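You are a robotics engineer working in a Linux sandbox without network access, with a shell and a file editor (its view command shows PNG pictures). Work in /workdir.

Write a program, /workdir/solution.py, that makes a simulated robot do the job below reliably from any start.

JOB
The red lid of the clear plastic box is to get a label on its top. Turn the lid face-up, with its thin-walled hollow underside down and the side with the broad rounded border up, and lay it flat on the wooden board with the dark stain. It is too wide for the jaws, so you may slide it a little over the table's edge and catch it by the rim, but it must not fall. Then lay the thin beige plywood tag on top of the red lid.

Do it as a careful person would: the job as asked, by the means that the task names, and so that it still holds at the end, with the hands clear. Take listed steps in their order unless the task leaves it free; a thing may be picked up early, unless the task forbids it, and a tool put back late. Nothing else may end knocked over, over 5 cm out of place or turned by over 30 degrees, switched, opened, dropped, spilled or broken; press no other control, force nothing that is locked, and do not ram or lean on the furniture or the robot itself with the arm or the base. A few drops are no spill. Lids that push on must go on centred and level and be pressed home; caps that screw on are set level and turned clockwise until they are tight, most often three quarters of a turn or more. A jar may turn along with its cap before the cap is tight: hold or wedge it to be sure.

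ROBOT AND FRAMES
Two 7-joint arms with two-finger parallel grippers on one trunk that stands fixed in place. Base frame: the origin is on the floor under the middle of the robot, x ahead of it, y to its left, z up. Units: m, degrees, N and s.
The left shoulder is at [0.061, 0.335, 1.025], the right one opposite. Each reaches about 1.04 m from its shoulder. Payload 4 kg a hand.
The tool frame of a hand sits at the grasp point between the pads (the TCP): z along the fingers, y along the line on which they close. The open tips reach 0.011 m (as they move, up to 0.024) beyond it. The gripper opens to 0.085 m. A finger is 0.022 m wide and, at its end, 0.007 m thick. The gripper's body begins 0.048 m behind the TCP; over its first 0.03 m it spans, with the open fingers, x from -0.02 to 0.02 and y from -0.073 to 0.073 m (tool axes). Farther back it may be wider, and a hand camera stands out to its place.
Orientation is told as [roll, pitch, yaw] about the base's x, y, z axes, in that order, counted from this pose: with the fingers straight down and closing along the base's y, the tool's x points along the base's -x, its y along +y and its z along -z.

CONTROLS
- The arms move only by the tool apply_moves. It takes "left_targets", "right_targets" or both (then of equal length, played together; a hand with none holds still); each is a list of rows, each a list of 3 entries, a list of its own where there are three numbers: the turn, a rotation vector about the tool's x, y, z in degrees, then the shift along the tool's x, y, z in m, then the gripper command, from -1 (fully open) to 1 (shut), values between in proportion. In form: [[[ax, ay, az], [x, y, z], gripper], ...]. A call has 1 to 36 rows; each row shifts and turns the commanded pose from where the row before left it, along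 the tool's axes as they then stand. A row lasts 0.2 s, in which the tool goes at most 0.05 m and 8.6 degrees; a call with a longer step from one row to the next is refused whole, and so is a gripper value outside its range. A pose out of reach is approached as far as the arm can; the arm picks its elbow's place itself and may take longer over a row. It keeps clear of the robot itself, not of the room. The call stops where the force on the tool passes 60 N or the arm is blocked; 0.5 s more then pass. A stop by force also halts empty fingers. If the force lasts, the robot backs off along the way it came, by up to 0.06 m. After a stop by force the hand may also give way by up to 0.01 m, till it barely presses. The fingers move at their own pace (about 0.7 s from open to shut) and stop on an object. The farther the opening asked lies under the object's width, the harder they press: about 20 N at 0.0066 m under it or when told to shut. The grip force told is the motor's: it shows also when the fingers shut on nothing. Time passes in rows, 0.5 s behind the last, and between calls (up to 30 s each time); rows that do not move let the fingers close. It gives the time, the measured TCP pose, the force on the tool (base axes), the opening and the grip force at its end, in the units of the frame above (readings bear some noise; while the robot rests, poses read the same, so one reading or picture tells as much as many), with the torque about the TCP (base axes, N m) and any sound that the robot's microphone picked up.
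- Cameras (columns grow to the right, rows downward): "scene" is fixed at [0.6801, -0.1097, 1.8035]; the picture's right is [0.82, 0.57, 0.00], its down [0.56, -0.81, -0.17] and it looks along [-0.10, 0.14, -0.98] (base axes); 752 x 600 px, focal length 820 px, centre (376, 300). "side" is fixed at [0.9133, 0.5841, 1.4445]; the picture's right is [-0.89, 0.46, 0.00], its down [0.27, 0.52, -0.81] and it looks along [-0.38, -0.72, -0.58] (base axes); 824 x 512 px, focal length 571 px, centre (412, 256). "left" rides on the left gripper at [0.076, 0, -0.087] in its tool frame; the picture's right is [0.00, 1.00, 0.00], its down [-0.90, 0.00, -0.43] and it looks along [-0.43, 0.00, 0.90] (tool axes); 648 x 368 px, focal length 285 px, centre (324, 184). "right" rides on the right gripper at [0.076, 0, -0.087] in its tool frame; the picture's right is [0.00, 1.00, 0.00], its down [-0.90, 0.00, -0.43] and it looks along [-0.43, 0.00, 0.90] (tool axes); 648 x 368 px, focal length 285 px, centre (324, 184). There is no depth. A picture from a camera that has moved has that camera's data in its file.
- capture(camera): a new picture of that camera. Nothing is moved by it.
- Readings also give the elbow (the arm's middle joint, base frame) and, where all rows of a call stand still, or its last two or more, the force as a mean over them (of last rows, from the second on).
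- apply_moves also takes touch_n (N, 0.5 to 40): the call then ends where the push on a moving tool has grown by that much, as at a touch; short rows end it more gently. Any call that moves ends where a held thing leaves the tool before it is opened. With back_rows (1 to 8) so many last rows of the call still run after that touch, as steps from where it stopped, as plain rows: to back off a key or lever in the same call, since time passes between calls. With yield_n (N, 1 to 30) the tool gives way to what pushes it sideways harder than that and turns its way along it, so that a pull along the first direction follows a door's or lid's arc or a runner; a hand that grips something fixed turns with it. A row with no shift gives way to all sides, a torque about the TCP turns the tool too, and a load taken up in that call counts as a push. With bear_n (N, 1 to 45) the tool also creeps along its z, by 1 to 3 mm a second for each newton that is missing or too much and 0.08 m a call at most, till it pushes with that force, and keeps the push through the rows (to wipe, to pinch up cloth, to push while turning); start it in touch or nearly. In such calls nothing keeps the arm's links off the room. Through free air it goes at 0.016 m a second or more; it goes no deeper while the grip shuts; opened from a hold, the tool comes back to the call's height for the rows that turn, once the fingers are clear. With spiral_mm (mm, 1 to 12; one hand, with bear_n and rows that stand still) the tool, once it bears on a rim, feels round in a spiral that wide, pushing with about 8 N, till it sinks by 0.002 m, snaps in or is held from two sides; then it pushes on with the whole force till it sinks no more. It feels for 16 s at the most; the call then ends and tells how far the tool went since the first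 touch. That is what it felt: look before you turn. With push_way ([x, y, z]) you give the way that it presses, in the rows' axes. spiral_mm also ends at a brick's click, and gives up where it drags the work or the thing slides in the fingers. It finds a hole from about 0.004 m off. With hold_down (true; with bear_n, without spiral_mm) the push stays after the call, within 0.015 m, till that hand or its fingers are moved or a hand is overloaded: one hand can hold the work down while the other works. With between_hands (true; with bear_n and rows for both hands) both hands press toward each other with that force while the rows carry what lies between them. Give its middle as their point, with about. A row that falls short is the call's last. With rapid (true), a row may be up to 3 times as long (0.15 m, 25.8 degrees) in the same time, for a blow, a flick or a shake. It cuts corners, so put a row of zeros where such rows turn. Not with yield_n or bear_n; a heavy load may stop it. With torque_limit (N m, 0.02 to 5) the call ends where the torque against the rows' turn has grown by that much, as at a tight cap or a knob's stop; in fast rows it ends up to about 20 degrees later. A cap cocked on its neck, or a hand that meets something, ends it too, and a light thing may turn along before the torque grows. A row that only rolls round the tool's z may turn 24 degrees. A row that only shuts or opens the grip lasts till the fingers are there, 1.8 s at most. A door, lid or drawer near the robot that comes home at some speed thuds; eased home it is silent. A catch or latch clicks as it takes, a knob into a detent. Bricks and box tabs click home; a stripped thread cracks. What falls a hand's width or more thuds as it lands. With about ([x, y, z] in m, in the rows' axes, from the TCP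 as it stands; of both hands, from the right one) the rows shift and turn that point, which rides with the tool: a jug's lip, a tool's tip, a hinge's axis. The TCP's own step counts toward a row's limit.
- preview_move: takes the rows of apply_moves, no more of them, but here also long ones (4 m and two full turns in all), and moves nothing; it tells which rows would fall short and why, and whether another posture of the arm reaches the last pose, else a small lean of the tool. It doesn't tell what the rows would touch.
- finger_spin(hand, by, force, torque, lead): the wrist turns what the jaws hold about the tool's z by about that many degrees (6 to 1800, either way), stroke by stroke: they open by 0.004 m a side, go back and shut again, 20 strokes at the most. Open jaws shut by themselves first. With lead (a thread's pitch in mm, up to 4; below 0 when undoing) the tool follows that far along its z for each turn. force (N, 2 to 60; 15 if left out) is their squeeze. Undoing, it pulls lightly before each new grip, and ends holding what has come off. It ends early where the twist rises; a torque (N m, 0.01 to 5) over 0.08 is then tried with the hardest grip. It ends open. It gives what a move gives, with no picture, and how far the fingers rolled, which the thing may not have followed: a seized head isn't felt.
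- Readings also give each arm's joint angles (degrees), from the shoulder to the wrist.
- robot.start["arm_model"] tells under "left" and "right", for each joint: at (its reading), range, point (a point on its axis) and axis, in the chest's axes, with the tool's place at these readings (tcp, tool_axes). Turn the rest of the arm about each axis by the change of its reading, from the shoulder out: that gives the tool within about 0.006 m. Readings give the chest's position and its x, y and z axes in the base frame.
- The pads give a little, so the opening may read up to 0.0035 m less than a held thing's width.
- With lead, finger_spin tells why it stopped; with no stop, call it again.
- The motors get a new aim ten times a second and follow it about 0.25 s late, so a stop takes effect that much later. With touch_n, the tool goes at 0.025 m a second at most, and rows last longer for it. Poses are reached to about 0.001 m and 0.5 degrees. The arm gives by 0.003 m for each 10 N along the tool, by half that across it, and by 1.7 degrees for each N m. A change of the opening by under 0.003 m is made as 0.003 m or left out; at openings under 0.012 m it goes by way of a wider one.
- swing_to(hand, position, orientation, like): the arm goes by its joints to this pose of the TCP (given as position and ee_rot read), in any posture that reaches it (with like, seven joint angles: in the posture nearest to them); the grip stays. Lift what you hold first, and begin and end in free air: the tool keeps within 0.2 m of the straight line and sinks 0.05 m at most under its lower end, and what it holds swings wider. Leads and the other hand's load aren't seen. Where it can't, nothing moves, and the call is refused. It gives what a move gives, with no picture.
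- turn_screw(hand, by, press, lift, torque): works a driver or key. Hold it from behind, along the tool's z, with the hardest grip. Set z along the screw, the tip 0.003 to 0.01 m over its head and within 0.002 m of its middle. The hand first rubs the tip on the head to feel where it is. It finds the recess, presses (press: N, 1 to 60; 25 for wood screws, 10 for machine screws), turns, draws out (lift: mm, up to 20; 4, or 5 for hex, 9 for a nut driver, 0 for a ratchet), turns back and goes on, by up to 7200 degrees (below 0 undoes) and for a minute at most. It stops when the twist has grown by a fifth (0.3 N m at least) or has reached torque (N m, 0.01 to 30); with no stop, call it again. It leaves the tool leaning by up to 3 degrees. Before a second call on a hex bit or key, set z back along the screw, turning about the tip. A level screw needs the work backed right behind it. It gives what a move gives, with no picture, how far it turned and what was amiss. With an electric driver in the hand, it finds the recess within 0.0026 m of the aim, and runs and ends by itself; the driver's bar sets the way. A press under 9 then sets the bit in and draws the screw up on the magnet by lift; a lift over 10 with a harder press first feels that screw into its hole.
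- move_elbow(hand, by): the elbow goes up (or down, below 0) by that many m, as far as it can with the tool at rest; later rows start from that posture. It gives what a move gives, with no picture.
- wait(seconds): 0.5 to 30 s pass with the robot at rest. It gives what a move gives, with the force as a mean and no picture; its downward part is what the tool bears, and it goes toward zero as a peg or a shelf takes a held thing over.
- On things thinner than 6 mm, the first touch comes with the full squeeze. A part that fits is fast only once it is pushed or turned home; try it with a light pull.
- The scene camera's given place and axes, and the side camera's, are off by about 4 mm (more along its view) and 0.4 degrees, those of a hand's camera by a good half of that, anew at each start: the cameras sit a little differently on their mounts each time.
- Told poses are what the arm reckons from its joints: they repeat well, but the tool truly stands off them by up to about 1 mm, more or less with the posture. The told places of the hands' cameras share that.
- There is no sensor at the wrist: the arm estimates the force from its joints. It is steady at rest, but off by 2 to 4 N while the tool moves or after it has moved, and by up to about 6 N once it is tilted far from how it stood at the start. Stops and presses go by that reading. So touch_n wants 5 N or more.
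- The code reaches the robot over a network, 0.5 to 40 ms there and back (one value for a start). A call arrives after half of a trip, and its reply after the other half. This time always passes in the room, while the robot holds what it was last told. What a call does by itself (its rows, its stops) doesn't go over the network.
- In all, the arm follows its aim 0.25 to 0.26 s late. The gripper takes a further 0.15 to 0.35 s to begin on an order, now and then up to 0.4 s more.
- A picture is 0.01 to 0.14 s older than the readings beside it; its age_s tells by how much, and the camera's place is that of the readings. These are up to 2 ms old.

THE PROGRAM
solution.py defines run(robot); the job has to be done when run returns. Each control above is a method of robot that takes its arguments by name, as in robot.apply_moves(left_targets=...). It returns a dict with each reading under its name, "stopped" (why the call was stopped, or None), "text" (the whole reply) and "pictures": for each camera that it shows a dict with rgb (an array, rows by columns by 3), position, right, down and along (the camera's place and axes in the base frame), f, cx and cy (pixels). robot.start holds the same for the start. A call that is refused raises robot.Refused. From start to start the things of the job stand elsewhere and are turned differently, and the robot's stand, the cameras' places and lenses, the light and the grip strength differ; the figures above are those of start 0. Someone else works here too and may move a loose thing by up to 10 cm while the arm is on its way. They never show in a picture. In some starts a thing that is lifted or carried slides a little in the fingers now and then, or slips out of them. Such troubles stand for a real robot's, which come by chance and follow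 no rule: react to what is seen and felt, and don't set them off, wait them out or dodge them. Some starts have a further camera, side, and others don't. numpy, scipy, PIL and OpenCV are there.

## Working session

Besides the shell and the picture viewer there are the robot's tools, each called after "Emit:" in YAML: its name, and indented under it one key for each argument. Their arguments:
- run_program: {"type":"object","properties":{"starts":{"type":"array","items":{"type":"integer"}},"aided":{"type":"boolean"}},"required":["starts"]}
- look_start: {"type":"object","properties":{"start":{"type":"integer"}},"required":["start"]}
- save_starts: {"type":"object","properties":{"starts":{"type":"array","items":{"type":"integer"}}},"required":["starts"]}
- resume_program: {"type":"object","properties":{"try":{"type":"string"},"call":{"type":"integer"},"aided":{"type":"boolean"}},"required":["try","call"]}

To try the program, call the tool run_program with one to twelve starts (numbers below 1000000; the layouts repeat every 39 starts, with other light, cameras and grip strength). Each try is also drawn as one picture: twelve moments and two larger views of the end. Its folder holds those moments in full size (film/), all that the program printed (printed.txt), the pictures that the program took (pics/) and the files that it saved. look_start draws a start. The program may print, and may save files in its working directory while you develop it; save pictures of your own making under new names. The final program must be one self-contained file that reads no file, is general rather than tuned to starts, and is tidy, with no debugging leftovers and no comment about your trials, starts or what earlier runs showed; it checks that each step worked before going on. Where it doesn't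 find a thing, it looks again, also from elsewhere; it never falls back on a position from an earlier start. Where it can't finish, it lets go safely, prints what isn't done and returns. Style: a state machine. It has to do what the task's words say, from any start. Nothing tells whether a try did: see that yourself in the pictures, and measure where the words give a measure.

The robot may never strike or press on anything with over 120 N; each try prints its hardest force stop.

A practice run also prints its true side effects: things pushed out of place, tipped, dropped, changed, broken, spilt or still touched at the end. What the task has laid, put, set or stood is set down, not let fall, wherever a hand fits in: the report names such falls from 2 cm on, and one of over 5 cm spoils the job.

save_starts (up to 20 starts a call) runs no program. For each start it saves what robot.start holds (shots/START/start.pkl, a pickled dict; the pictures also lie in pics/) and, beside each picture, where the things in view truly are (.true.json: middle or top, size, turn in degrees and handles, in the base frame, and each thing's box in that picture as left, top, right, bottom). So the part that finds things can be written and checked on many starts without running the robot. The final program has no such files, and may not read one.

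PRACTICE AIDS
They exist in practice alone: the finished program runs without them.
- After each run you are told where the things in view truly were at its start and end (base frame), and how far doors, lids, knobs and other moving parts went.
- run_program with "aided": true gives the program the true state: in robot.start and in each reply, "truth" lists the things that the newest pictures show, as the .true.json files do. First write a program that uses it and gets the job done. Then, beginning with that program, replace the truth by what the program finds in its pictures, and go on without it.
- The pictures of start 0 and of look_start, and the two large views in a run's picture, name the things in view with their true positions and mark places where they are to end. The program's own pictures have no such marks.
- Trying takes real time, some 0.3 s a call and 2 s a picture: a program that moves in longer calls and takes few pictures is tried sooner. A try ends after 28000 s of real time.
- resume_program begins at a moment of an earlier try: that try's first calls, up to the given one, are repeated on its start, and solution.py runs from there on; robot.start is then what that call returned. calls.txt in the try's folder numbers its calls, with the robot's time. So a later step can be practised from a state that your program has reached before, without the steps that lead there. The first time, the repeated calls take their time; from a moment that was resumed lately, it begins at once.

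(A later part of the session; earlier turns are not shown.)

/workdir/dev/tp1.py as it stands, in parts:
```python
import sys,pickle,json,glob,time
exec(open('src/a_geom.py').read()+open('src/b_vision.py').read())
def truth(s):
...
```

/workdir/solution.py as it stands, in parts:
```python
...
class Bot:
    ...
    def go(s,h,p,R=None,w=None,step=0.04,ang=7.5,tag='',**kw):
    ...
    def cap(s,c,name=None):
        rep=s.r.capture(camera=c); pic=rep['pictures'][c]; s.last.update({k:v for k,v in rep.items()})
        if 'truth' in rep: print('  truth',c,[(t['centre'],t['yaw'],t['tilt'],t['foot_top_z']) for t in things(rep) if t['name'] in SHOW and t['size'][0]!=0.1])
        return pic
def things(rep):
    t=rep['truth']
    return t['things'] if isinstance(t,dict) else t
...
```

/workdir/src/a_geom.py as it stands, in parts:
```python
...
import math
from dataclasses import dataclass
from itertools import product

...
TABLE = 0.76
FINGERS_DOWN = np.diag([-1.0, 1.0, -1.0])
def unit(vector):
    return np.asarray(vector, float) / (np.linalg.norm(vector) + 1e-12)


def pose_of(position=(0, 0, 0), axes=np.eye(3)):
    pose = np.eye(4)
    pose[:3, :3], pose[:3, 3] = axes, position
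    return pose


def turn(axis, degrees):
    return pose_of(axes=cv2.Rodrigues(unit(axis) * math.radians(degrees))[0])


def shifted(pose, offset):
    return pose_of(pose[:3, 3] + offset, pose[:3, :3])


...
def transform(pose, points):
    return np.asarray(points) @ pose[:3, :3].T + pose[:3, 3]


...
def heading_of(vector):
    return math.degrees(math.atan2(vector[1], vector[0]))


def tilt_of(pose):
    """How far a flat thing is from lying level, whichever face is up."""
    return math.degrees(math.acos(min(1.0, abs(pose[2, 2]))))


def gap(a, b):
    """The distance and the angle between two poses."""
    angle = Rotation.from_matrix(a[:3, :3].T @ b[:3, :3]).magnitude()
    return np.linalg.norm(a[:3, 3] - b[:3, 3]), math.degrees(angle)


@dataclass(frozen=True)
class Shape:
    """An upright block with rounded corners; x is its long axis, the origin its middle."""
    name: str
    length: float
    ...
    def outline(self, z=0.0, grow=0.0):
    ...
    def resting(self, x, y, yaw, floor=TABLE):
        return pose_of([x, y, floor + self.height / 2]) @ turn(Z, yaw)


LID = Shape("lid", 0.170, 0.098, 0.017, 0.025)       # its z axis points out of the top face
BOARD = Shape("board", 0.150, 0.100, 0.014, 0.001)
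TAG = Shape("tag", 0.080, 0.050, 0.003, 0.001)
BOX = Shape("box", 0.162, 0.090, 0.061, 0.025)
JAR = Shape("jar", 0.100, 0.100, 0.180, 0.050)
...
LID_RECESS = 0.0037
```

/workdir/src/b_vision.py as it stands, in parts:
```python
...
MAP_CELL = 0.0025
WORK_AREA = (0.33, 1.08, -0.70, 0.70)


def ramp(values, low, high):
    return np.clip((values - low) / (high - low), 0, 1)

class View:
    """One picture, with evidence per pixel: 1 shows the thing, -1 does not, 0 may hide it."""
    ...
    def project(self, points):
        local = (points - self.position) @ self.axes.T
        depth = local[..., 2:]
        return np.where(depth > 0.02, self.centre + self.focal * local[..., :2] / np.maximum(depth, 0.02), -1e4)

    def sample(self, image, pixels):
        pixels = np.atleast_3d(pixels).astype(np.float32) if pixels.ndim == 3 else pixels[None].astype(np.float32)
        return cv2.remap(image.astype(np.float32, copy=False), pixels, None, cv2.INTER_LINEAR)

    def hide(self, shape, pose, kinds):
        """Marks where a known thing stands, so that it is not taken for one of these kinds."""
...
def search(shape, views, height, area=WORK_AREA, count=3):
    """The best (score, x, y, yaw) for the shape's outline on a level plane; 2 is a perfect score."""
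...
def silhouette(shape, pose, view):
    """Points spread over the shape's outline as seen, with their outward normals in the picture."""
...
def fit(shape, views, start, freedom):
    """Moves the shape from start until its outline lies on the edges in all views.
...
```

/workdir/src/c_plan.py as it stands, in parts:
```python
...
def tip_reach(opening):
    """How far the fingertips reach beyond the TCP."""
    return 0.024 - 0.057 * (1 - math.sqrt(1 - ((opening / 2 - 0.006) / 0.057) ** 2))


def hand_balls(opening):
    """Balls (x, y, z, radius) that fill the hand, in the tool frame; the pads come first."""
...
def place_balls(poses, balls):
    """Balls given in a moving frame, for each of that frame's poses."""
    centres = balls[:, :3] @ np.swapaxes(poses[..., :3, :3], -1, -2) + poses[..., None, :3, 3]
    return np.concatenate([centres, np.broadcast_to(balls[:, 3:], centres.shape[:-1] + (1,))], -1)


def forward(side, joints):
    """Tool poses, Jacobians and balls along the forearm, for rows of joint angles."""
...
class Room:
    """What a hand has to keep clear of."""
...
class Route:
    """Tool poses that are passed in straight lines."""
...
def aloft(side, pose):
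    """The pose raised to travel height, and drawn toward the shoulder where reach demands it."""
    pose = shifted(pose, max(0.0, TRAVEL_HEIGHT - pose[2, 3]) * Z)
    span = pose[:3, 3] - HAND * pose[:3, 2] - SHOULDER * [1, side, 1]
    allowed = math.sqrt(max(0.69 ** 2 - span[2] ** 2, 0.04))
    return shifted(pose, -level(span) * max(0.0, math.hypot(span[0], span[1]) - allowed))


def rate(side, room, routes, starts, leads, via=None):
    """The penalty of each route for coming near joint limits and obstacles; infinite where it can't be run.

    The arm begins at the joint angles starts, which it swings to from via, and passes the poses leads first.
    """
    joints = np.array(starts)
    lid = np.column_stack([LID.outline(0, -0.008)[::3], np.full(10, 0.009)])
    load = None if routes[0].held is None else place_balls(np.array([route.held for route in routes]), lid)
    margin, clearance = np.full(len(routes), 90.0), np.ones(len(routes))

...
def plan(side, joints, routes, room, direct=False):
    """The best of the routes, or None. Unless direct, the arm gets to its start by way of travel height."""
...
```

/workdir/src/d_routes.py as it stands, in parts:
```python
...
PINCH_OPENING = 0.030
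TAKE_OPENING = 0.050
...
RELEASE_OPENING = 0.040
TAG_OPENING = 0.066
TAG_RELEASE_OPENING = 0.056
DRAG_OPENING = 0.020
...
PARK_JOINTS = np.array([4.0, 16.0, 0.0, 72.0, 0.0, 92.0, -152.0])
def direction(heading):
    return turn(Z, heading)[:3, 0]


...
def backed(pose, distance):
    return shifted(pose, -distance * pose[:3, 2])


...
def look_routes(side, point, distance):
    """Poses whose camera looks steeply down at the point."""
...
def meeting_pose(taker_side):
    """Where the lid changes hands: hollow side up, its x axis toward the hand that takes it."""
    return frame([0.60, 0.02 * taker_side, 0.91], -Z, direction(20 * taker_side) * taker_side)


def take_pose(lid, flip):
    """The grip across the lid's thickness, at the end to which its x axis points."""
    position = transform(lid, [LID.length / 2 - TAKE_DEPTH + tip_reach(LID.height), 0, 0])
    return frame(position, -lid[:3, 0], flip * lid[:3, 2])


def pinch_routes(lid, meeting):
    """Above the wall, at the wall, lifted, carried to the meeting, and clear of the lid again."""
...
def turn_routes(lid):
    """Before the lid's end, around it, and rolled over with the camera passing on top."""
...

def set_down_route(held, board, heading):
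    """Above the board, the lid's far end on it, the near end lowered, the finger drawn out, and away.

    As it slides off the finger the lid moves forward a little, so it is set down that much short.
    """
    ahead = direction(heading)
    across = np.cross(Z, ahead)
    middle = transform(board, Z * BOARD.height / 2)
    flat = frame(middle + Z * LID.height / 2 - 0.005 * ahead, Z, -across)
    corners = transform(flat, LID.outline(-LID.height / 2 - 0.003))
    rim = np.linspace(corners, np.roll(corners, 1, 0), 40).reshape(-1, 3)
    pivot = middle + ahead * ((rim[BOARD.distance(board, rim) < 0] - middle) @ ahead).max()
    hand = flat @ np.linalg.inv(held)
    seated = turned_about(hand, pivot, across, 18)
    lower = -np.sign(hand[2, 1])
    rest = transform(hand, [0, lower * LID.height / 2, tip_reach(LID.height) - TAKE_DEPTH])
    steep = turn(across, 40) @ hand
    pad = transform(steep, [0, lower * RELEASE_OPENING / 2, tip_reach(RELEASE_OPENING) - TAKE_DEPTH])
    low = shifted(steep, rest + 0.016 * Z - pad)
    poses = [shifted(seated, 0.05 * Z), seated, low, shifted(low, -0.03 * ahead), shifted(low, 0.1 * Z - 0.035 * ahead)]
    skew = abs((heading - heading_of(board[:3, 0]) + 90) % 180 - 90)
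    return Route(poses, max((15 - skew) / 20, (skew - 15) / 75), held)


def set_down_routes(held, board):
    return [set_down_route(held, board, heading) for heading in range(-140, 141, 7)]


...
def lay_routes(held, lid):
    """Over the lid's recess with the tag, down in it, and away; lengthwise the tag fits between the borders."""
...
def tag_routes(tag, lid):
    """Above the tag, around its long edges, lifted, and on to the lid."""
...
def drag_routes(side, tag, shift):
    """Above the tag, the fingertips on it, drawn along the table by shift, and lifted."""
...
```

```bash
cd /workdir/src; python - <<'E'
s=open('d_routes.py').read()
s=s.replace('''def set_down_route(held, board, heading):
    """Above the board, the lid's far end on it, the near end lowered, the finger drawn out, and away.
''','''def set_down_route(held, support, place, heading):
    """Above the support, the lid's far end on it, the near end lowered, the finger drawn out, and away.
''').replace("transform(board, Z * BOARD.height / 2)","transform(place, Z * support.height / 2)").replace("rim[BOARD.distance(board, rim) < 0]","rim[support.distance(place, rim) < 0]").replace('''heading_of(board[:3, 0]) + 90) % 180 - 90)
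    return Route(poses, max''','''heading_of(place[:3, 0]) + 90) % 180 - 90)
    return Route(poses, max''').replace('''def set_down_routes(held, board):
    return [set_down_route(held, board, heading) for heading in range(-140, 141, 7)]
''','''def set_down_routes(held, support, place):
    return [set_down_route(held, support, place, heading) for heading in range(-140, 141, 7)]


def lowering_routes(held, place):
    """Above the place, what is held from above on it, and away; it may be turned on the way."""
    poses = [place @ turn(Z, yaw) @ np.linalg.inv(held) for yaw in range(0, 360, 30)]
    return [Route([shifted(pose, 0.06 * Z), pose, shifted(pose, 0.08 * Z)]) for pose in poses]
''')
open('d_routes.py','w').write(s)
s=open('a_geom.py').read()
s=s.replace("from dataclasses import dataclass\n","from collections import Counter\nfrom dataclasses import dataclass\nfrom enum import Enum, auto\n")
s=s.replace('''

@dataclass(frozen=True)
class Shape''','''

def near(a, b, distance, degrees):
    apart, angle = gap(a, b)
    return apart < distance and angle < degrees


@dataclass(frozen=True)
class Shape''')
open('a_geom.py','w').write(s)
s=open('b_vision.py').read()
s+='''
def track(shape, views, pose, freedom=FLAT):
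    """The thing's pose if it is still about where it was, else None."""
    sighting = fit(shape, views, pose, freedom)
    return sighting.pose if sighting.support > 0.5 and sighting.seen > 0.2 else None


def locate(shape, views, floor=TABLE, around=None):
    """The pose of the thing that looks most like the shape, or None. The lid may lie at a slant."""
    area = WORK_AREA if around is None else np.repeat(around[:2], 2) + [-0.22, 0.22, -0.22, 0.22]
    sightings = []
    for score, x, y, yaw in search(shape, views, floor + shape.height, area):
        if score < 0.8:
            continue
        start = shape.resting(x, y, yaw, floor)
        sightings.append(fit(shape, views, start, LOOSE if shape is LID else FLAT))
        if shape is LID and score > 1.0 and sightings[-1].support < 0.8:
            for axis, tilt in [(X, 40), (X, -40), (Y, 18), (Y, -18)]:
                sightings.append(fit(shape, views, shifted(start, 0.028 * Z) @ turn(axis, tilt), LOOSE))
    best = max(sightings, key=lambda sighting: sighting.support + sighting.seen, default=None)
    DEBUG("locate", shape.name, [(round(g.support, 2), round(g.seen, 2)) for g in sightings])
    return best.pose if best and best.support > 0.5 and best.seen > 0.35 else None


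def rim_contrast(view, lid):
    """How much the lid's edge shows as a thin bright line, as it does on the hollow side alone."""
    up = np.sign(lid[2, 2]) * LID.height / 2
    rings = [LID.outline(up, -inset) for inset in np.arange(-0.001, 0.0091, 0.0005)]
    points = np.array([np.linspace(ring, np.roll(ring, 1, 0), 8, axis=1).reshape(-1, 3) for ring in rings])
    points = points[:, np.abs(points[0, :, 1]) > 0.03]
    profile = np.log(view.sample(view.brightness, view.project(transform(lid, points))) + 10)
    return float(np.median((profile[:-5] - profile[5:]).max(0)))

'''
s=s.replace('''WORK_AREA = (0.33, 1.08, -0.70, 0.70)
''','''WORK_AREA = (0.33, 1.08, -0.70, 0.70)
FLAT = (0.01, 0.01, 0.001, 0.3, 0.3, 10)
LOOSE = (0.01, 0.01, 0.015, 12, 12, 10)
IN_HAND = (0.004, 0.004, 0.003, 4, 4, 5)
''')
open('b_vision.py','w').write(s)
E
cat > e_arm.py <<'E'

# ------------------------------------------------------------------ the arms

class Setback(Exception):
    """A step did not work; the job takes stock and goes on from what it finds."""


@dataclass
class Hold:
    """What a hand holds, where in the tool frame, and how."""
    shape: Shape
    pose: np.ndarray
    widths: tuple           # the openings that show it to be still there
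    release: float          # the opening that lets it go
    from_above: bool = True


class Arm:
    def __init__(self, robot, readings, name):
        self.robot, self.readings, self.name = robot, readings, name
        self.side = 1 if name == "left" else -1
        self.goal = self.pose
        self.opening = FULL_OPENING
        self.hold = None

    @property
    def pose(self):
        turned = Rotation.from_euler("xyz", self.readings[self.name + "_ee_rot"], degrees=True)
        return pose_of(self.readings[self.name + "_position"], turned.as_matrix() @ FINGERS_DOWN)

    @property
    def joints(self):
        return np.array(self.readings[self.name + "_joint angles"], float)

    @property
    def width(self):
        return self.readings[self.name + "_width"]

    def balls(self):
        return np.vstack([place_balls(self.pose, hand_balls(self.width)), forward(self.side, self.joints[None])[2][0]])

    def holds(self):
        return self.hold is not None and self.hold.widths[0] < self.width < self.hold.widths[1]

    def check_hold(self):
        if self.hold and not self.holds():
            raise Setback(f"the {self.hold.shape.name} is not in the {self.name} hand")

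    def _play(self, poses, step, spin, **options):
        """Runs straight from pose to pose and returns why the arm was stopped, if it was."""
        command = float(np.clip(1 - 2 * self.opening / FULL_OPENING, -1, 1))
        rows = []
        for pose in poses:
            distance, angle = gap(self.goal, pose)
            count = max(1, math.ceil(max(distance / step, angle / spin)))
            axes, shift = self.goal[:3, :3], (pose[:3, 3] - self.goal[:3, 3]) / count
            twist = Rotation.from_matrix(axes.T @ pose[:3, :3]).as_rotvec() / count
            for _ in range(count):
                rows.append([np.degrees(twist).tolist(), (axes.T @ shift).tolist(), command])
                axes = axes @ cv2.Rodrigues(twist)[0]
            self.goal = pose
        for first in range(0, len(rows), 36):
            self.readings.update(self.robot.apply_moves(**{self.name + "_targets": rows[first:first + 36]}, **options))
            if self.readings["stopped"]:
                DEBUG("stop", self.name, self.readings["stopped"][:150])
                return self.readings["stopped"]
        return None

    def move(self, *poses, step=0.035, spin=7.0):
        """A move through free air, which is checked to have arrived."""
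        stopped = self._play([*poses, poses[-1]], step, spin)
        if not stopped and near(self.pose, self.goal, 0.02, 8) and not near(self.pose, self.goal, 0.003, 1.5):
            DEBUG("correct", gap(self.pose, self.goal))
            self.goal = self.pose
            stopped = self._play([poses[-1]] * 2, step, spin)
        if stopped or not near(self.pose, self.goal, 0.02, 8):
            self.goal = self.pose
            raise Setback(f"the {self.name} arm did not arrive: {stopped or 'it fell short'}")
        self.check_hold()

    def feel(self, pose, beyond):
        """Goes slowly to the pose and a little beyond, until it touches.

        Returns how far short of the pose the touch came (below 0: beyond it), or None if there was none.
        """
        way = unit(pose[:3, 3] - self.goal[:3, 3])
        if not self._play([shifted(pose, beyond * way)], 0.003, 2.0, touch_n=6):
            return None
        short = float((pose[:3, 3] - self.pose[:3, 3]) @ way)
        self.goal = shifted(pose, -short * way)
        DEBUG("touch short %.4f" % short)
        return short

    def grip(self, opening):
        self.opening = opening
        self._play([self.goal], 1, 1)

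    def take(self, hold, opening):
        self.grip(opening)
        self.hold = hold
        DEBUG("take", hold.shape.name, self.width, self.readings[self.name + "_grasp_force"])
        self.check_hold()

    def let_go(self):
        hold, self.hold = self.hold, None
        self.grip(hold.release)

    def enter(self, route, direct=False):
        """Goes to the start of a planned route."""
        if direct:
            return self.move(route.poses[0], step=0.025, spin=6.0)
        raised, stage = aloft(self.side, self.goal), aloft(self.side, route.poses[0])
        if route.joints is None:
            return self.move(raised, stage, route.poses[0])
        self.move(raised)
        self.swing(stage, route.joints)
        return self.move(route.poses[0])

    def swing(self, pose, joints):
        angles = Rotation.from_matrix(pose[:3, :3] @ FINGERS_DOWN).as_euler("xyz", degrees=True)
        try:
            self.readings.update(self.robot.swing_to(hand=self.name, position=pose[:3, 3].tolist(),
                                                     orientation=angles.tolist(), like=joints.tolist()))
        except self.robot.Refused as refusal:
            raise Setback(f"the {self.name} arm cannot swing there: {refusal}") from refusal
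        DEBUG("swing", self.name, np.round(self.joints - joints))
        self.goal = pose if near(self.pose, pose, 0.005, 2) else self.pose
        if self.readings["stopped"]:
            raise Setback(f"the {self.name} arm was stopped: {self.readings['stopped']}")

E
cat > f_job.py <<'E'

# ------------------------------------------------------------------ the job

class State(Enum):
    SURVEY = auto()
    PINCH_LID = auto()
    HAND_OVER = auto()
    TURN_LID = auto()
    SET_LID_DOWN = auto()
    SHIFT_LID = auto()
    PICK_TAG = auto()
    DRAG_TAG = auto()
    LAY_TAG = auto()
    RECOVER = auto()
    GIVE_UP = auto()
    DONE = auto()


MOST_VISITS = {State.SURVEY: 24, State.RECOVER: 12}
LOOKOUTS = [(0.62, 0.0), (0.82, 0.15), (0.60, 0.30), (0.62, -0.32), (0.85, -0.25), (0.90, 0.05)]
BARE_TABLE = Shape("table", 0.3, 0.3, 0.014, 0.01)


class Job:
    def __init__(self, robot):
        self.robot = robot
        self.readings = dict(robot.start)
        self.arms = [Arm(robot, self.readings, name) for name in ("left", "right")]
        self.taker, self.giver = self.arms
        self.places = {}                # where the things on the table were last seen
        self.overview = None            # the scene camera's picture at the last survey
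        self.lid_ok = self.tag_ok = False
        self.lid_turned = False

    def run(self):
        handlers = {
            State.SURVEY: self.survey, State.PINCH_LID: self.pinch_lid, State.HAND_OVER: self.hand_over,
            State.TURN_LID: self.turn_lid, State.SET_LID_DOWN: self.set_lid_down, State.SHIFT_LID: self.shift_lid,
            State.PICK_TAG: self.pick_tag, State.DRAG_TAG: self.drag_tag, State.LAY_TAG: self.lay_tag,
            State.RECOVER: self.recover,
        }
        state, visits = State.SURVEY, Counter()
        while state not in (State.DONE, State.GIVE_UP):
            visits[state] += 1
            if visits[state] > MOST_VISITS.get(state, 8):
                break
            DEBUG("STATE", state.name)
            try:
                state = handlers[state]()
            except Setback as setback:
                print(f"{state.name}: {setback}")
                state = State.RECOVER
        if state is State.DONE:
            print("Done: the lid lies face-up on the board and the tag lies on the lid.")
        else:
            self.give_up()

    # ---- seeing

    def view(self, camera):
        picture = self.robot.capture(camera=camera)["pictures"][camera]
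        view = View(picture, on_hand=camera != "scene")
        if JAR in self.places:
            view.hide(JAR, self.places[JAR], (BOARD, TAG, BOX))
        return view

    def note_obstacles(self, views):
        """Updates where the jar and the clear box stand."""
        for shape, height, least in ((JAR, JAR.height, 0.9), (BOX, 0.7 * BOX.height, 1.2)):
            score, x, y, yaw = search(shape, views, TABLE + height, count=1)[0]
            DEBUG("obstacle", shape.name, round(score, 2), round(x, 3), round(y, 3), yaw)
            if score > least:
                self.places[shape] = shape.resting(x, y, yaw)
                for view in views if shape is JAR else ():
                    view.hide(JAR, self.places[JAR], (BOARD, TAG, BOX))

    def floor_at(self, point):
        """The height of what a tag would lie on at this point."""
        for shape, dip in ((LID, LID_RECESS), (BOARD, 0.0)):
            if shape in self.places:
                middle = self.places[shape][2, 3]
                if shape.distance(self.places[shape], np.array([*point[:2], middle])) < 0:
                    return middle + shape.height / 2 - dip
        return TABLE

    def spot(self, shape, views, around=None):
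        """Notes where the views show the thing, and tells whether they do."""
        pose = locate(shape, views, self.floor_at(around) if shape is TAG and around is not None else TABLE, around)
        if pose is not None and shape is TAG:
            pose = track(TAG, views, TAG.resting(*pose[:2, 3], heading_of(pose[:3, 0]), self.floor_at(pose[:2, 3])))
        if pose is not None:
            self.places[shape] = pose
            DEBUG("spot", shape.name, pose)
        return pose is not None

    def look_at(self, point, distance, arms=None, extra=()):
        """Brings a free hand's camera over the point and returns that arm, or None if none gets there."""
        for arm in sorted(arms or self.arms, key=lambda arm: -arm.side * point[1]):
            route = plan(arm.side, arm.joints, look_routes(arm.side, point, distance),
                         self.room(arm, FULL_OPENING, extra=extra))
            if route:
                arm.opening = FULL_OPENING
                arm.enter(route)
                return arm
        return None

    def inspect(self, shape):
        """Finds the thing from close by, looking from other places too; returns the view that showed it."""
        lookouts = [np.array([x, y, TABLE]) for x, y in LOOKOUTS]
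        while shape in self.places or lookouts:
            known = self.places.get(shape)
            point = lookouts.pop(0) if known is None else known[:3, 3]
            arm = self.look_at(point, 0.4 if known is None else 0.27)
            views = [self.view(arm.name)] if arm else []
            if arm:
                self.park(arm)
            self.places.pop(shape, None)
            if views and self.spot(shape, views + [self.overview] * (shape is LID), None if known is None else point):
                if known is not None:
                    return views[0]
        raise Setback(f"the {shape.name} is not to be seen")

    def refresh(self, shape, views):
        """Looks whether the thing is still in its place, and else finds it nearby."""
        pose = track(shape, views, self.places[shape])
        if pose is not None:
            self.places[shape] = pose
            DEBUG("track", shape.name, pose)
        elif shape is LID or not self.spot(shape, views + [self.view("scene")], self.places[shape][:3, 3]):
            raise Setback(f"the {shape.name} is no longer where it was")

    def refresh_hold(self, arm, views):
        """Measures how the lid sits in the hand, since it may have slid."""
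        lid = track(LID, views, arm.pose @ arm.hold.pose, IN_HAND)
        if lid is None:
            lid = track(LID, views, arm.pose @ arm.hold.pose, 3 * np.array(IN_HAND))
        if lid is not None:
            DEBUG("hold", lid, gap(np.linalg.inv(arm.pose) @ lid, arm.hold.pose))
            arm.hold.pose = np.linalg.inv(arm.pose) @ lid

    # ---- moving

    def other(self, arm):
        return self.arms[arm is self.arms[0]]

    def room(self, arm, opening, touched=(), extra=()):
        blocks = {TRUNK: TRUNK.resting(0, 0, 0, floor=0), **self.places}
        return Room(blocks, np.vstack([self.other(arm).balls(), *extra]), opening, touched)

    def park(self, arm):
        pose = forward(arm.side, PARK_JOINTS[None])[0][0]
        arm.opening = FULL_OPENING
        if not near(arm.pose, pose, 0.01, 3):
            route = plan(arm.side, arm.joints, [Route([pose])], self.room(arm, FULL_OPENING))
            arm.enter(route or Route([pose], joints=PARK_JOINTS))

    def approach(self, arm, make_routes, make_room, look, planned=None):
        """Goes to the start of the best route and looks again from there, until the thing has stayed put."""
        for _ in range(4):
            route = planned
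            if route is None and arm.hold:
                route = plan(arm.side, arm.joints, make_routes(), make_room(), direct=True)
            direct = route is not None and planned is None
            route, planned = route or plan(arm.side, arm.joints, make_routes(), make_room()), None
            if route is None:
                raise Setback(f"the {arm.name} arm finds no free way")
            DEBUG("route", arm.name, round(route.cost, 2), "direct" if direct else "", route.poses[1])
            arm.enter(route, direct)
            look()
            routes = [route for route in make_routes() if near(route.poses[0], arm.goal, 0.015, 6)]
            for route in routes:
                route.cost = gap(route.poses[0], arm.goal)[1]
            route = plan(arm.side, arm.joints, routes, make_room(), direct=True)
            if route:
                arm.move(route.poses[0])
                return route
        raise Setback("the things do not stay where they were seen")

    def lower(self, arm, pose, beyond, early):
        """Comes down on the pose by touch; backs away if the touch is too early or there is none."""
        start = arm.goal
        way = unit(pose[:3, 3] - start[:3, 3])
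        short = arm.feel(pose, beyond)
        if short is None or short > early:
            arm.move(start)
            raise Setback("nothing was felt where expected" if short is None else "something is in the way")
        return way

    def free_place(self, around):
        """The (x, y) near around where the table is clear of the other things."""
        points = np.array([[x, y, TABLE] for x, y in product(np.arange(0.60, 0.73, 0.03), np.arange(-0.3, 0.35, 0.03))])
        space = np.min([np.ones(len(points))] + [shape.distance(pose, points) for shape, pose in self.places.items()], 0)
        return points[np.argmax(np.minimum(space, 0.13) - 0.1 * np.linalg.norm(points - around, axis=1)), :2]

    def release_lid(self, route):
        """Sets down the lid that is held across its thickness, from the start of its route."""
        arm = self.taker
        _, seated, low, out, away = route.poses
        short = arm.feel(seated, 0.0)
        if short is not None and short > 0.008:
            arm.move(route.poses[0])
            raise Setback("something is in the lid's way")
        self.places[LID] = arm.pose @ arm.hold.pose
        arm.let_go()
        arm.move(low, step=0.006, spin=3.0)
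        arm.move(out, step=0.003)
        arm.move(away)

    def put_down(self, arm):
        """Lays what the hand holds on a free part of the table."""
        hold = arm.hold
        x, y = self.free_place(arm.pose[:3, 3])
        upside_down = turn(X, 180 * ((arm.pose @ hold.pose)[2, 2] < 0))
        if hold.from_above:
            routes = lowering_routes(hold.pose @ upside_down, hold.shape.resting(x, y, 0))
        else:
            table = BARE_TABLE.resting(x, y, 0, TABLE - BARE_TABLE.height)
            routes = set_down_routes(hold.pose @ upside_down, BARE_TABLE, table)
        room = self.room(arm, hold.release)
        direct = plan(arm.side, arm.joints, routes, room, direct=True)
        route = direct or plan(arm.side, arm.joints, routes, room)
        if route:
            arm.enter(route, direct is not None)
        if route and not hold.from_above:
            return self.release_lid(route)
        arm.feel(route.poses[1] if route else shifted(arm.goal, (TABLE - arm.goal[2, 3]) * Z), 0.01)
        arm.let_go()
        return arm.move(shifted(arm.goal, 0.08 * Z))

    # ---- the states

    def survey(self):
        """Looks at the table with the hands clear, and decides what is left to do."""
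        for arm in sorted(self.arms, key=lambda arm: -arm.pose[2, 3]):
            self.park(arm)
        self.places = {}
        views = [self.view(camera) for camera in ("scene", "left", "right")]
        self.overview = views[0]
        self.note_obstacles(views)
        for shape in (LID, BOARD, TAG):
            self.spot(shape, views)
        if BOARD not in self.places and LID not in self.places:
            self.inspect(BOARD)
        close = self.inspect(LID)
        lid = self.places[LID]
        DEBUG("rim", rim_contrast(close, lid), self.lid_turned)
        self.lid_ok = self.tag_ok = False
        if not self.lid_turned:
            self.places[LID] = lid @ turn(X, 180)
            if BOARD not in self.places:
                self.inspect(BOARD)
            return State.PINCH_LID
        offset = lid[:2, 3] - self.places[BOARD][:2, 3] if BOARD in self.places else np.zeros(2)
        DEBUG("lid offset", offset, tilt_of(lid), lid[2, 3])
        self.lid_ok = True
        if self.spot(TAG, [close], lid[:3, 3]) and self.floor_at(self.places[TAG][:2, 3]) > TABLE + 0.02:
            self.tag_ok = True
            return State.DONE
        return State.PICK_TAG

    def pinch_lid(self):
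        """One hand waits at the meeting place; the other lifts the lid by its wall and brings it there."""
        options = []
        for taker in self.arms:
            giver, meeting = self.other(taker), meeting_pose(taker.side)
            routes = [Route(turning.poses + setting.poses, setting.cost, turning.held, 1)
                      for turning in turn_routes(meeting)
                      for setting in set_down_routes(turning.held, BOARD, self.places[BOARD])]
            room = self.room(taker, RELEASE_OPENING, (BOARD, TAG))
            del room.blocks[LID]
            taking = plan(taker.side, taker.joints, routes, room)
            if taking:
                waiting = place_balls(taking.poses[0], hand_balls(TAKE_OPENING))
                giving = plan(giver.side, giver.joints, pinch_routes(self.places[LID], meeting),
                              self.room(giver, PINCH_OPENING, (LID, TAG), [waiting]))
                if giving:
                    options.append((taking.cost + giving.cost - 0.4 * taker.side, taker.side, taker, taking))
        if not options:
            raise Setback("no way is found to take the lid and set it down")
        _, _, self.taker, self.taking = min(options)
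        taker = self.taker
        giver = self.giver = self.other(taker)
        taker.opening, giver.opening = TAKE_OPENING, PINCH_OPENING
        taker.enter(self.taking)
        route = self.approach(giver, lambda: pinch_routes(self.places[LID], meeting_pose(taker.side)),
                              lambda: self.room(giver, PINCH_OPENING, (LID, TAG)),
                              lambda: self.refresh(LID, [self.view(giver.name)]))
        _, grasp, lifted, raised, passing, *_ = route.poses
        if tilt_of(self.places[LID]) < 20:
            self.lower(giver, grasp, 0.007, 0.007)
            giver.move(backed(giver.goal, 0.0015))
        else:
            giver.move(backed(grasp, 0.002), step=0.008)
        giver.take(Hold(LID, route.held, (0.001, 0.006), PINCH_OPENING), 0.0)
        del self.places[LID]
        giver.move(lifted, step=0.008)
        giver.move(raised, passing, step=0.025, spin=5.0)
        return State.HAND_OVER

    def hand_over(self):
        """The waiting hand grips the lid's free end across its thickness, and the other lets go."""
        giver, taker = self.giver, self.taker
        self.refresh_hold(giver, [self.view(giver.name), self.view("scene")])
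        lid = giver.pose @ giver.hold.pose
        grip = min((take_pose(lid, flip) for flip in (1, -1)), key=lambda pose: gap(pose, taker.goal)[1])
        taker.move(backed(grip, 0.045))
        giver.check_hold()
        taker.move(grip, step=0.012)
        taker.take(Hold(LID, np.linalg.inv(grip) @ lid, (0.012, 0.021), RELEASE_OPENING, from_above=False), 0.0)
        giver.let_go()
        giver.move(shifted(giver.goal, 0.03 * Z), shifted(giver.goal, 0.13 * Z), step=0.02)
        taker.check_hold()
        return State.TURN_LID

    def turn_lid(self):
        """The free hand goes to watch the board while the other rolls the lid over."""
        taker = self.taker
        way = [place_balls(pose, hand_balls(RELEASE_OPENING)) for pose in self.taking.poses[1:]]
        lid = [[*(taker.pose @ taker.hold.pose)[:3, 3], 0.09]]
        if not self.look_at(self.places[BOARD][:3, 3], 0.38, [self.giver], way + [lid]):
            self.park(self.giver)
        if (taker.pose @ taker.hold.pose)[2, 2] < 0:
            grip = taker.goal
            roll = 90 * np.sign(grip[2, 1])
            taker.move(grip @ turn(Z, roll), grip @ turn(Z, 2 * roll))
        self.lid_turned = True
        return State.SET_LID_DOWN

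    def set_lid_down(self):
        taker = self.taker

        def look():
            views = [self.view(self.giver.name), self.view("scene")]
            self.refresh_hold(taker, views)
            self.refresh(BOARD, views)

        self.release_lid(self.approach(taker, lambda: set_down_routes(taker.hold.pose, BOARD, self.places[BOARD]),
                                       lambda: self.room(taker, RELEASE_OPENING, (BOARD, TAG)), look))
        return State.SURVEY

    def shift_lid(self):
        return State.GIVE_UP

    def pick_tag(self):
        """Pinches the tag by its long edges, where a hand can get at it that way."""
        self.inspect(TAG)

        def routes():
            return tag_routes(self.places[TAG], self.places[LID])

        options = [(plan(arm.side, arm.joints, routes(), self.room(arm, TAG_OPENING, (TAG, LID))), arm)
                   for arm in self.arms]
        route, arm = min(options, key=lambda option: option[0].cost if option[0] else np.inf)
        DEBUG("tag costs", [o[0] and round(o[0].cost, 2) for o in options])
        if route is None or route.cost > 3:
            return State.DRAG_TAG
        arm.opening = TAG_OPENING
        route = self.approach(arm, routes, lambda: self.room(arm, TAG_OPENING, (TAG, LID)),
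                              lambda: self.refresh(TAG, [self.view(arm.name)]), route)
        arm.move(shifted(route.poses[1], 0.012 * Z), step=0.02)
        self.lower(arm, route.poses[1], 0.005, 0.002)
        arm.move(backed(arm.goal, tip_reach(TAG.width) - tip_reach(TAG_OPENING)))
        arm.take(Hold(TAG, np.linalg.inv(route.poses[1]) @ self.places[TAG], (0.046, 0.054), TAG_RELEASE_OPENING), 0.043)
        del self.places[TAG]
        arm.move(shifted(arm.goal, 0.01 * Z), route.poses[2], step=0.015)
        return State.LAY_TAG

    def drag_tag(self):
        """Draws the tag with the fingertips to where it can be pinched."""
        tag = self.places[TAG]
        shifts = []
        for heading, length in product(range(0, 360, 15), (0.06, 0.12, 0.18)):
            shift = length * direction(heading)
            way = tag[:3, 3] + np.linspace(0.4, 1, 6)[:, None] * shift
            space = np.min([shape.distance(pose, way) for shape, pose in self.places.items() if shape is not TAG], 0)
            around = np.vstack([transform(shifted(tag, share * shift), TAG.outline(0, 0.005)[::7]) for share in (0.5, 0.75, 1)])
            outside = TAG.distance(tag, around) > 0.005
            bare = self.overview.sample(self.overview.mat, self.overview.project(around))[0][outside].mean()
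            far = np.linalg.norm(way[-1, :2] - [0.66, 0.1])
            if space.min() > 0.035 and way[-1, 0] > 0.56:
                shifts.append((10 * far + 25 * max(0.10 - space[-1], 0) + 2 * (1 - bare), heading, length))
        for _, heading, length in sorted(shifts)[:8]:
            shift = length * direction(heading)
            options = [(plan(arm.side, arm.joints, drag_routes(arm.side, tag, shift), self.room(arm, DRAG_OPENING, (TAG,))), arm)
                       for arm in self.arms]
            route, arm = min(options, key=lambda option: option[0].cost if option[0] else np.inf)
            if route:
                break
        else:
            raise Setback("no hand gets at the tag")
        arm.opening = DRAG_OPENING
        route = self.approach(arm, lambda: drag_routes(arm.side, self.places[TAG], shift),
                              lambda: self.room(arm, DRAG_OPENING, (TAG,)),
                              lambda: self.refresh(TAG, [self.view(arm.name)]), route)
        arm.move(shifted(route.poses[1], 0.012 * Z), step=0.02)
        self.lower(arm, route.poses[1], 0.005, 0.005)
        pressed = shifted(arm.goal, -0.002 * Z)
        arm._play([pressed, shifted(pressed, shift)], 0.008, 4)
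        arm.move(shifted(arm.goal, 0.06 * Z))
        self.places[TAG] = shifted(self.places[TAG], 0.9 * shift)
        self.park(arm)
        return State.PICK_TAG

    def lay_tag(self):
        arm = next(arm for arm in self.arms if arm.hold)
        route = self.approach(arm, lambda: lay_routes(arm.hold.pose, self.places[LID]),
                              lambda: self.room(arm, TAG_RELEASE_OPENING, (LID,)),
                              lambda: self.refresh(LID, [self.view(arm.name), self.view("scene")]))
        arm.move(shifted(route.poses[1], 0.02 * Z), step=0.015)
        self.lower(arm, route.poses[1], 0.006, 0.008)
        arm.move(shifted(arm.goal, 0.001 * Z))
        arm.let_go()
        arm.move(shifted(arm.goal, 0.015 * Z), route.poses[2], step=0.01)
        return State.SURVEY

    def recover(self):
        """Empties the hands, so that the next survey starts afresh."""
        for arm in self.arms:
            if arm.hold and not arm.holds():
                arm.let_go()
        for arm in (self.giver, self.taker):
            if arm.hold and self.other(arm).hold:
                arm.let_go()
            if not arm.hold:
                arm.move(shifted(arm.goal, 0.05 * Z))
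                self.park(arm)
        for arm in self.arms:
            if arm.hold:
                self.put_down(arm)
        return State.SURVEY

    def give_up(self):
        try:
            self.recover()
            for arm in self.arms:
                self.park(arm)
        except Setback as setback:
            print(f"The hands could not be cleared: {setback}")
        if not self.lid_ok:
            print("Not done: the lid does not lie face-up and flat on the board.")
        if not self.tag_ok:
            print("Not done: the tag does not lie on the lid.")


def run(robot):
    Job(robot).run()
E
cat > z_debug.py <<'E'


_log = []
def DEBUG(*a):
    def f(x):
        if isinstance(x, np.ndarray) and x.shape == (4, 4):
            return "[%.4f %.4f %.4f yaw %.1f tilt %.1f]" % (*x[:3, 3], heading_of(x[:3, 0]), math.degrees(math.acos(np.clip(x[2, 2], -1, 1))))
        if isinstance(x, np.ndarray): return str(np.round(x, 4).tolist())
        if isinstance(x, (tuple, list)): return "(" + ",".join(f(y) for y in x) + ")"
        if isinstance(x, (float, np.floating)): return "%.4g" % x
        return str(x)
    with open("log.txt", "a") as o: o.write(" ".join(f(x) for x in a) + "\n")
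_print = print
def print(*a):
    DEBUG("PRINT", *a); _print(*a)
_view = Job.view
def _v(self, camera):
    rep = self.robot.capture(camera=camera)
    if "truth" in rep:
        t = rep["truth"]; t = t["things"] if isinstance(t, dict) else t
        DEBUG("  truth", camera, [(x["name"][:5], x["centre"], x.get("yaw"), x.get("tilt")) for x in t if x["size"][0] != 0.1 and "box" not in x["name"]])
        import pickle, os
        pickle.dump(dict(truth=t, cam=camera, t=rep["t"], pic=rep["pictures"][camera]), open("cap%03d.pkl" % len(_log), "wb"))
    else: DEBUG("  view", camera, rep["t"])
    _log.append(1)
    class R:
        def capture(s, camera): return rep
    r, self.robot = self.robot, R()
    try: return _view(self, camera)
    finally: self.robot = r
Job.view = _v
E
cat > ../build.sh <<'E'
cd /workdir; cat src/[a-f]_*.py src/z_debug.py $1 > solution.py; python -c "import solution"
E
sh ../build.sh
```

```text
(no output)
```

Emit:
run_program:
  starts: [2]
  aided: true

```text
start 2: the program crashed; ended at 34 s after 7 calls; force stops 0; side effects: none; picture: runs/011_start2/film.png
truly, at the start (base frame, m): lid middle [0.753, -0.1, 0.768], turned -92.0 degrees; brown wooden board middle [0.508, 0.165, 0.767], turned -45.0 degrees; plywood tag middle [0.77, 0.093, 0.761], turned 139.0 degrees
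truly, at the end (base frame, m): lid middle [0.753, -0.1, 0.768], turned -92.0 degrees; brown wooden board middle [0.508, 0.165, 0.767], turned -45.0 degrees; plywood tag middle [0.77, 0.093, 0.761], turned 139.0 degrees; lidded box middle [0.584, -0.168, 0.79], turned 127.0 degrees
Traceback (most recent call last):
  File "solution.py", line 1291, in run
    Job(robot).run()
    ~~~~~~~~~~~~~~^^
  File "solution.py", line 894, in run
    state = handlers[state]()
  File "solution.py", line 1082, in survey
    views = [self.view(camera) for camera in ("scene", "left", "right")]
             ~~~~~~~~~^^^^^^^^
  File "solution.py", line 1314, in _v
    pickle.dump(dict(truth=t, cam=camera, t=rep["t"], pic=rep["pictures"][camera]), open("cap%03d.pkl" % len(_log), "wb"))
                                            ~~~^^^^^
KeyError: 't'
```

```bash
cd /workdir; sed -i 's/rep\["t"\]/self.readings["t"]/g' src/z_debug.py; sh build.sh; wc -l src/*; cat runs/011_start2/log.txt
```

```text
  116 src/a_geom.py
  209 src/b_vision.py
  221 src/c_plan.py
  169 src/d_routes.py
  130 src/e_arm.py
  446 src/f_job.py
   31 src/z_debug.py
 1322 total
STATE SURVEY
swing left [0.0, -1.0, 0.0, 1.0, 0.0, 0.0, 0.0]
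swing right [0.0, -1.0, 0.0, 1.0, 0.0, 0.0, 0.0]
  truth scene ((lid,(0.753,-0.1,0.768),-92,180),(brown,(0.508,0.165,0.767),-45,0),(plywo,(0.77,0.093,0.761),139,0))
```

Emit:
run_program:
  starts: [2]
  aided: true

```text
start 2: the program crashed; ended at 42 s after 11 calls; force stops 0; side effects: none; picture: runs/012_start2/film.png
truly, at the start (base frame, m): lid middle [0.753, -0.1, 0.768], turned -92.0 degrees; brown wooden board middle [0.508, 0.165, 0.767], turned -45.0 degrees; plywood tag middle [0.77, 0.093, 0.761], turned 139.0 degrees
truly, at the end (base frame, m): lid middle [0.753, -0.1, 0.768], turned -92.0 degrees; brown wooden board middle [0.508, 0.165, 0.767], turned -45.0 degrees; plywood tag middle [0.77, 0.093, 0.761], turned 139.0 degrees; lid middle [0.86, -0.1, 0.927], turned -90.0 degrees; glass storage jar middle [0.86, -0.1, 0.842], turned -90.0 degrees; lidded box middle [0.584, -0.168, 0.79], turned 127.0 degrees; block pair middle [0.841, -0.36, 0.766], turned to 0.1 degrees (shut 0.0, open 16.0); block pair middle [0.818, -0.372, 0.767], turned to 0.1 degrees (shut 0.0, open 16.0); block pair middle [0.863, -0.348, 0.766], turned to 0.1 degrees (shut 0.0, open 16.0); block pair middle [0.886, -0.336, 0.766], turned to 0.1 degrees (shut 0.0, open 16.0); block pair middle [0.909, -0.324, 0.767], turned to 0.1 degrees (shut 0.0, open 16.0); pale wooden block middle [0.908, 0.1, 0.764], turned 3.0 degrees; block pair middle [0.853, -0.383, 0.766], turned to 0.0 degrees (shut 0.0, open 16.0); block pair middle [0.83, -0.395, 0.767], turned to 0.0 degrees (shut 0.0, open 16.0); block pair middle [0.875, -0.371, 0.766], turned to 0.0 degrees (shut 0.0, open 16.0); block pair middle [0.898, -0.359, 0.766], turned to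 0.0 degrees (shut 0.0, open 16.0)
truly, parts that move: block pair turns from 0 (shut) to 16 (open) degrees: 0.1 at the start, 0.1 to 0.1 on the way, 0.1 at the end; block pair turns from 0 (shut) to 16 (open) degrees: 0.1 at the start, 0.1 to 0.1 on the way, 0.1 at the end; block pair turns from 0 (shut) to 16 (open) degrees: 0.1 at the start, 0.1 to 0.1 on the way, 0.1 at the end; block pair turns from 0 (shut) to 16 (open) degrees: 0.1 at the start, 0.1 to 0.1 on the way, 0.1 at the end; block pair turns from 0 (shut) to 16 (open) degrees: 0.1 at the start, 0.1 to 0.1 on the way, 0.1 at the end; block pair turns from 0 (shut) to 16 (open) degrees: 0 at the start, 0 to 0 on the way, 0 at the end; block pair turns from 0 (shut) to 16 (open) degrees: 0 at the start, 0 to 0 on the way, 0 at the end; block pair turns from 0 (shut) to 16 (open) degrees: 0 at the start, 0 to 0 on the way, 0 at the end
Traceback (most recent call last):
  File "solution.py", line 1291, in run
    Job(robot).run()
    ~~~~~~~~~~~~~~^^
  File "solution.py", line 894, in run
    state = handlers[state]()
  File "solution.py", line 1089, in survey
    close = self.inspect(LID)
  File "solution.py", line 959, in inspect
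    views = [self.view(arm.name)] if arm else []
             ~~~~~~~~~^^^^^^^^^^
  File "solution.py", line 1312, in _v
    DEBUG("  truth", camera, [(x["name"][:5], x["centre"], x.get("yaw"), x.get("tilt")) for x in t if x["size"][0] != 0.1 and "box" not in x["name"]])
                                                                                                      ~^^^^^^^^
KeyError: 'size'
```

```bash
cd /workdir; sed -i 's/if x\["size"\]\[0\] != 0.1 and "box" not in x\["name"\]/if x.get("size",[0])[0] in (0.17,0.15,0.08)/' src/z_debug.py; sh build.sh; cat runs/012_start2/log.txt
```

```text
STATE SURVEY
swing left [0.0, -1.0, 0.0, 1.0, 0.0, 0.0, 0.0]
swing right [1.0, -1.0, 1.0, 1.0, 0.0, 0.0, 0.0]
  truth scene ((lid,(0.753,-0.1,0.768),-92,180),(brown,(0.508,0.165,0.767),-45,0),(plywo,(0.77,0.093,0.761),139,0))
  truth left ((lid,(0.753,-0.1,0.768),-92,180),(brown,(0.508,0.165,0.767),-45,0),(plywo,(0.77,0.093,0.761),139,0))
  truth right ((lid,(0.753,-0.1,0.768),-92,180),(brown,(0.508,0.165,0.767),-45,0),(plywo,(0.77,0.093,0.761),139,0))
obstacle jar 1.81 0.865 -0.095 0
obstacle box 1.28 0.59 -0.163 127.5
locate lid ((0.95,0.99))
spot lid [0.7558 -0.0972 0.7756 yaw 88.7 tilt 2.7]
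locate board ((0.98,0.92),(0.45,0.44),(0.41,0.33))
spot board [0.5068 0.1672 0.7680 yaw 134.8 tilt 0.0]
locate tag ((1,1),(0.57,0.42),(0.11,0.05))
spot tag [0.7707 0.0954 0.7621 yaw 138.9 tilt 0.1]
```

Emit:
run_program:
  starts: [2]
  aided: true

```text
start 2: the program ran to its end; ended at 601 s after 181 calls; force stops 0; side effects: none; picture: runs/013_start2/film.png
truly, at the start (base frame, m): lid middle [0.753, -0.1, 0.768], turned -92.0 degrees; brown wooden board middle [0.508, 0.165, 0.767], turned -45.0 degrees; plywood tag middle [0.77, 0.093, 0.761], turned 139.0 degrees
truly, at the end (base frame, m): lid middle [0.753, -0.1, 0.768], turned -92.0 degrees; brown wooden board middle [0.508, 0.165, 0.767], turned -45.0 degrees; plywood tag middle [0.77, 0.093, 0.761], turned 139.0 degrees; lidded box middle [0.584, -0.168, 0.79], turned 127.0 degrees
truly, parts that move: block pair turns from 0 (shut) to 16 (open) degrees: 0.1 at the start, 0.1 to 0.1 on the way, 0.1 at the end; block pair turns from 0 (shut) to 16 (open) degrees: 0.1 at the start, 0.1 to 0.1 on the way, 0.1 at the end; block pair turns from 0 (shut) to 16 (open) degrees: 0.1 at the start, 0.1 to 0.1 on the way, 0.1 at the end; block pair turns from 0 (shut) to 16 (open) degrees: 0.1 at the start, 0.1 to 0.1 on the way, 0.1 at the end; block pair turns from 0 (shut) to 16 (open) degrees: 0.1 at the start, 0.1 to 0.1 on the way, 0.1 at the end; block pair turns from 0 (shut) to 16 (open) degrees: 0 at the start, 0 to 0 on the way, 0 at the end; block pair turns from 0 (shut) to 16 (open) degrees: 0 at the start, 0 to 0 on the way, 0 at the end; block pair turns from 0 (shut) to 16 (open) degrees: 0 at the start, 0 to 0 on the way, 0 at the end
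PINCH_LID: nothing was felt where expected
PINCH_LID: nothing was felt where expected
PINCH_LID: nothing was felt where expected
PINCH_LID: nothing was felt where expected
PINCH_LID: nothing was felt where expected
PINCH_LID: nothing was felt where expected
PINCH_LID: nothing was felt where expected
PINCH_LID: nothing was felt where expected
Not done: the lid does not lie face-up and flat on the board.
Not done: the tag does not lie on the lid.
```

```bash
cd /workdir; sed -n 4,34p runs/013_start2/log.txt | cut -c1-170; ls runs/013_start2/ | head -20
```

```text
  truth scene ((lid,(0.753,-0.1,0.768),-92,180),(brown,(0.508,0.165,0.767),-45,0),(plywo,(0.77,0.093,0.761),139,0))
  truth left ((lid,(0.753,-0.1,0.768),-92,180),(brown,(0.508,0.165,0.767),-45,0),(plywo,(0.77,0.093,0.761),139,0))
  truth right ((lid,(0.753,-0.1,0.768),-92,180),(brown,(0.508,0.165,0.767),-45,0),(plywo,(0.77,0.093,0.761),139,0))
obstacle jar 1.81 0.865 -0.095 0
obstacle box 1.29 0.59 -0.163 127.5
locate lid ((0.95,0.99))
spot lid [0.7559 -0.0971 0.7750 yaw 88.7 tilt 2.5]
locate board ((0.99,0.92),(0.44,0.43),(0.41,0.33))
spot board [0.5066 0.1673 0.7680 yaw 134.8 tilt 0.0]
locate tag ((1,1),(0.56,0.43),(0.56,0.4))
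spot tag [0.7706 0.0955 0.7621 yaw 139.0 tilt 0.1]
  truth right ((lid,(0.753,-0.1,0.768),-92,180),(brown,(0.508,0.165,0.767),-45,0),(plywo,(0.77,0.093,0.761),139,0))
locate lid ((0.9,0.97))
spot lid [0.7541 -0.0992 0.7744 yaw 87.7 tilt 6.6]
rim 0.3516 False
STATE PINCH_LID
swing left [-0.0, 1.0, -0.0, -0.0, 0.0, 0.0, 0.0]
route right 0.4  [0.7539 -0.1814 0.8029 yaw -1.4 tilt 164.0]
  truth right ((lid,(0.753,-0.1,0.768),-92,180),(brown,(0.508,0.165,0.767),-45,0),(plywo,(0.77,0.093,0.761),139,0))
track lid [0.7553 -0.0987 0.7750 yaw 88.4 tilt 173.5]
PRINT PINCH_LID: nothing was felt where expected
STATE RECOVER
swing left [-1.0, -1.0, -2.0, 1.0, 1.0, -0.0, -1.0]
STATE SURVEY
  truth scene ((lid,(0.753,-0.1,0.768),-92,180),(brown,(0.508,0.165,0.767),-45,0),(plywo,(0.77,0.093,0.761),139,0))
  truth left ((lid,(0.753,-0.1,0.768),-92,180),(brown,(0.508,0.165,0.767),-45,0),(plywo,(0.77,0.093,0.761),139,0))
  truth right ((lid,(0.753,-0.1,0.768),-92,180),(brown,(0.508,0.165,0.767),-45,0),(plywo,(0.77,0.093,0.761),139,0))
obstacle jar 1.79 0.865 -0.095 0
obstacle box 1.29 0.59 -0.163 127.5
locate lid ((0.93,0.99))
spot lid [0.7552 -0.0976 0.7761 yaw 88.4 tilt 1.2]
calls.txt
cap000.pkl
cap001.pkl
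cap002.pkl
cap003.pkl
cap004.pkl
cap005.pkl
cap006.pkl
cap007.pkl
cap008.pkl
cap009.pkl
cap010.pkl
cap011.pkl
cap012.pkl
cap013.pkl
cap014.pkl
cap015.pkl
cap016.pkl
cap017.pkl
cap018.pkl
```

```bash
cd /workdir; cat > dev/ld.py <<'E'
import sys,pickle,json,glob,time
exec(''.join(open(f).read() for f in sorted(glob.glob('/workdir/src/[a-d]_*.py'))))
def DEBUG(*a): pass
np.set_printoptions(precision=3,suppress=True,linewidth=200)
SZ={0.17:LID,0.15:BOARD,0.08:TAG}
def load(f):
    d=pickle.load(open(f,'rb')); v=View(d['pic'],d['cam']!='scene'); v.rgb=d['pic']['rgb']; T={}
    for t in d['truth']:
        sh=SZ.get(t.get('size',[0])[0])
        if sh and 'yaw' in t: T[sh]=pose_of(t['centre'])@turn(Z,t['yaw'])@turn(X,t['tilt']); 
    return v,T
def overlay(v,sh,poses,k=3,size=(330,220)):
    im=(255*(v.rgb[...,::-1]/255.)**.7).astype(np.uint8); ev=cv2.cvtColor(((v.evidence[sh]+1)*127).clip(0,255).astype(np.uint8),cv2.COLOR_GRAY2BGR)
    c=v.project(poses[0][:3,3]); o=np.round(c-np.array(size)/2); outs=[]
    for I in(im,ev):
        M=np.array([[k,0,-o[0]*k],[0,k,-o[1]*k]],float); J=cv2.warpAffine(I,M,(size[0]*k,size[1]*k))
        for p,col in zip(poses,[(0,255,0),(255,255,0),(0,0,255)]):
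            for q in (v.project(silhouette(sh,p,v)[0])-o)*k: cv2.circle(J,tuple(np.round(q).astype(int).tolist()),1,col,-1)
        outs.append(J)
    return np.hstack(outs)
E
cat > dev/t3.py <<'E'
exec(open('dev/ld.py').read())
R=[]
for i in(3,4,0):
    v,T=load('runs/013_start2/cap%03d.pkl'%i); R.append(overlay(v,LID,[T[LID]]))
cv2.imwrite('v/a.jpg',np.vstack(R))
E
python dev/t3.py
```

```text
(no output)
```

View /workdir/v/a.jpg

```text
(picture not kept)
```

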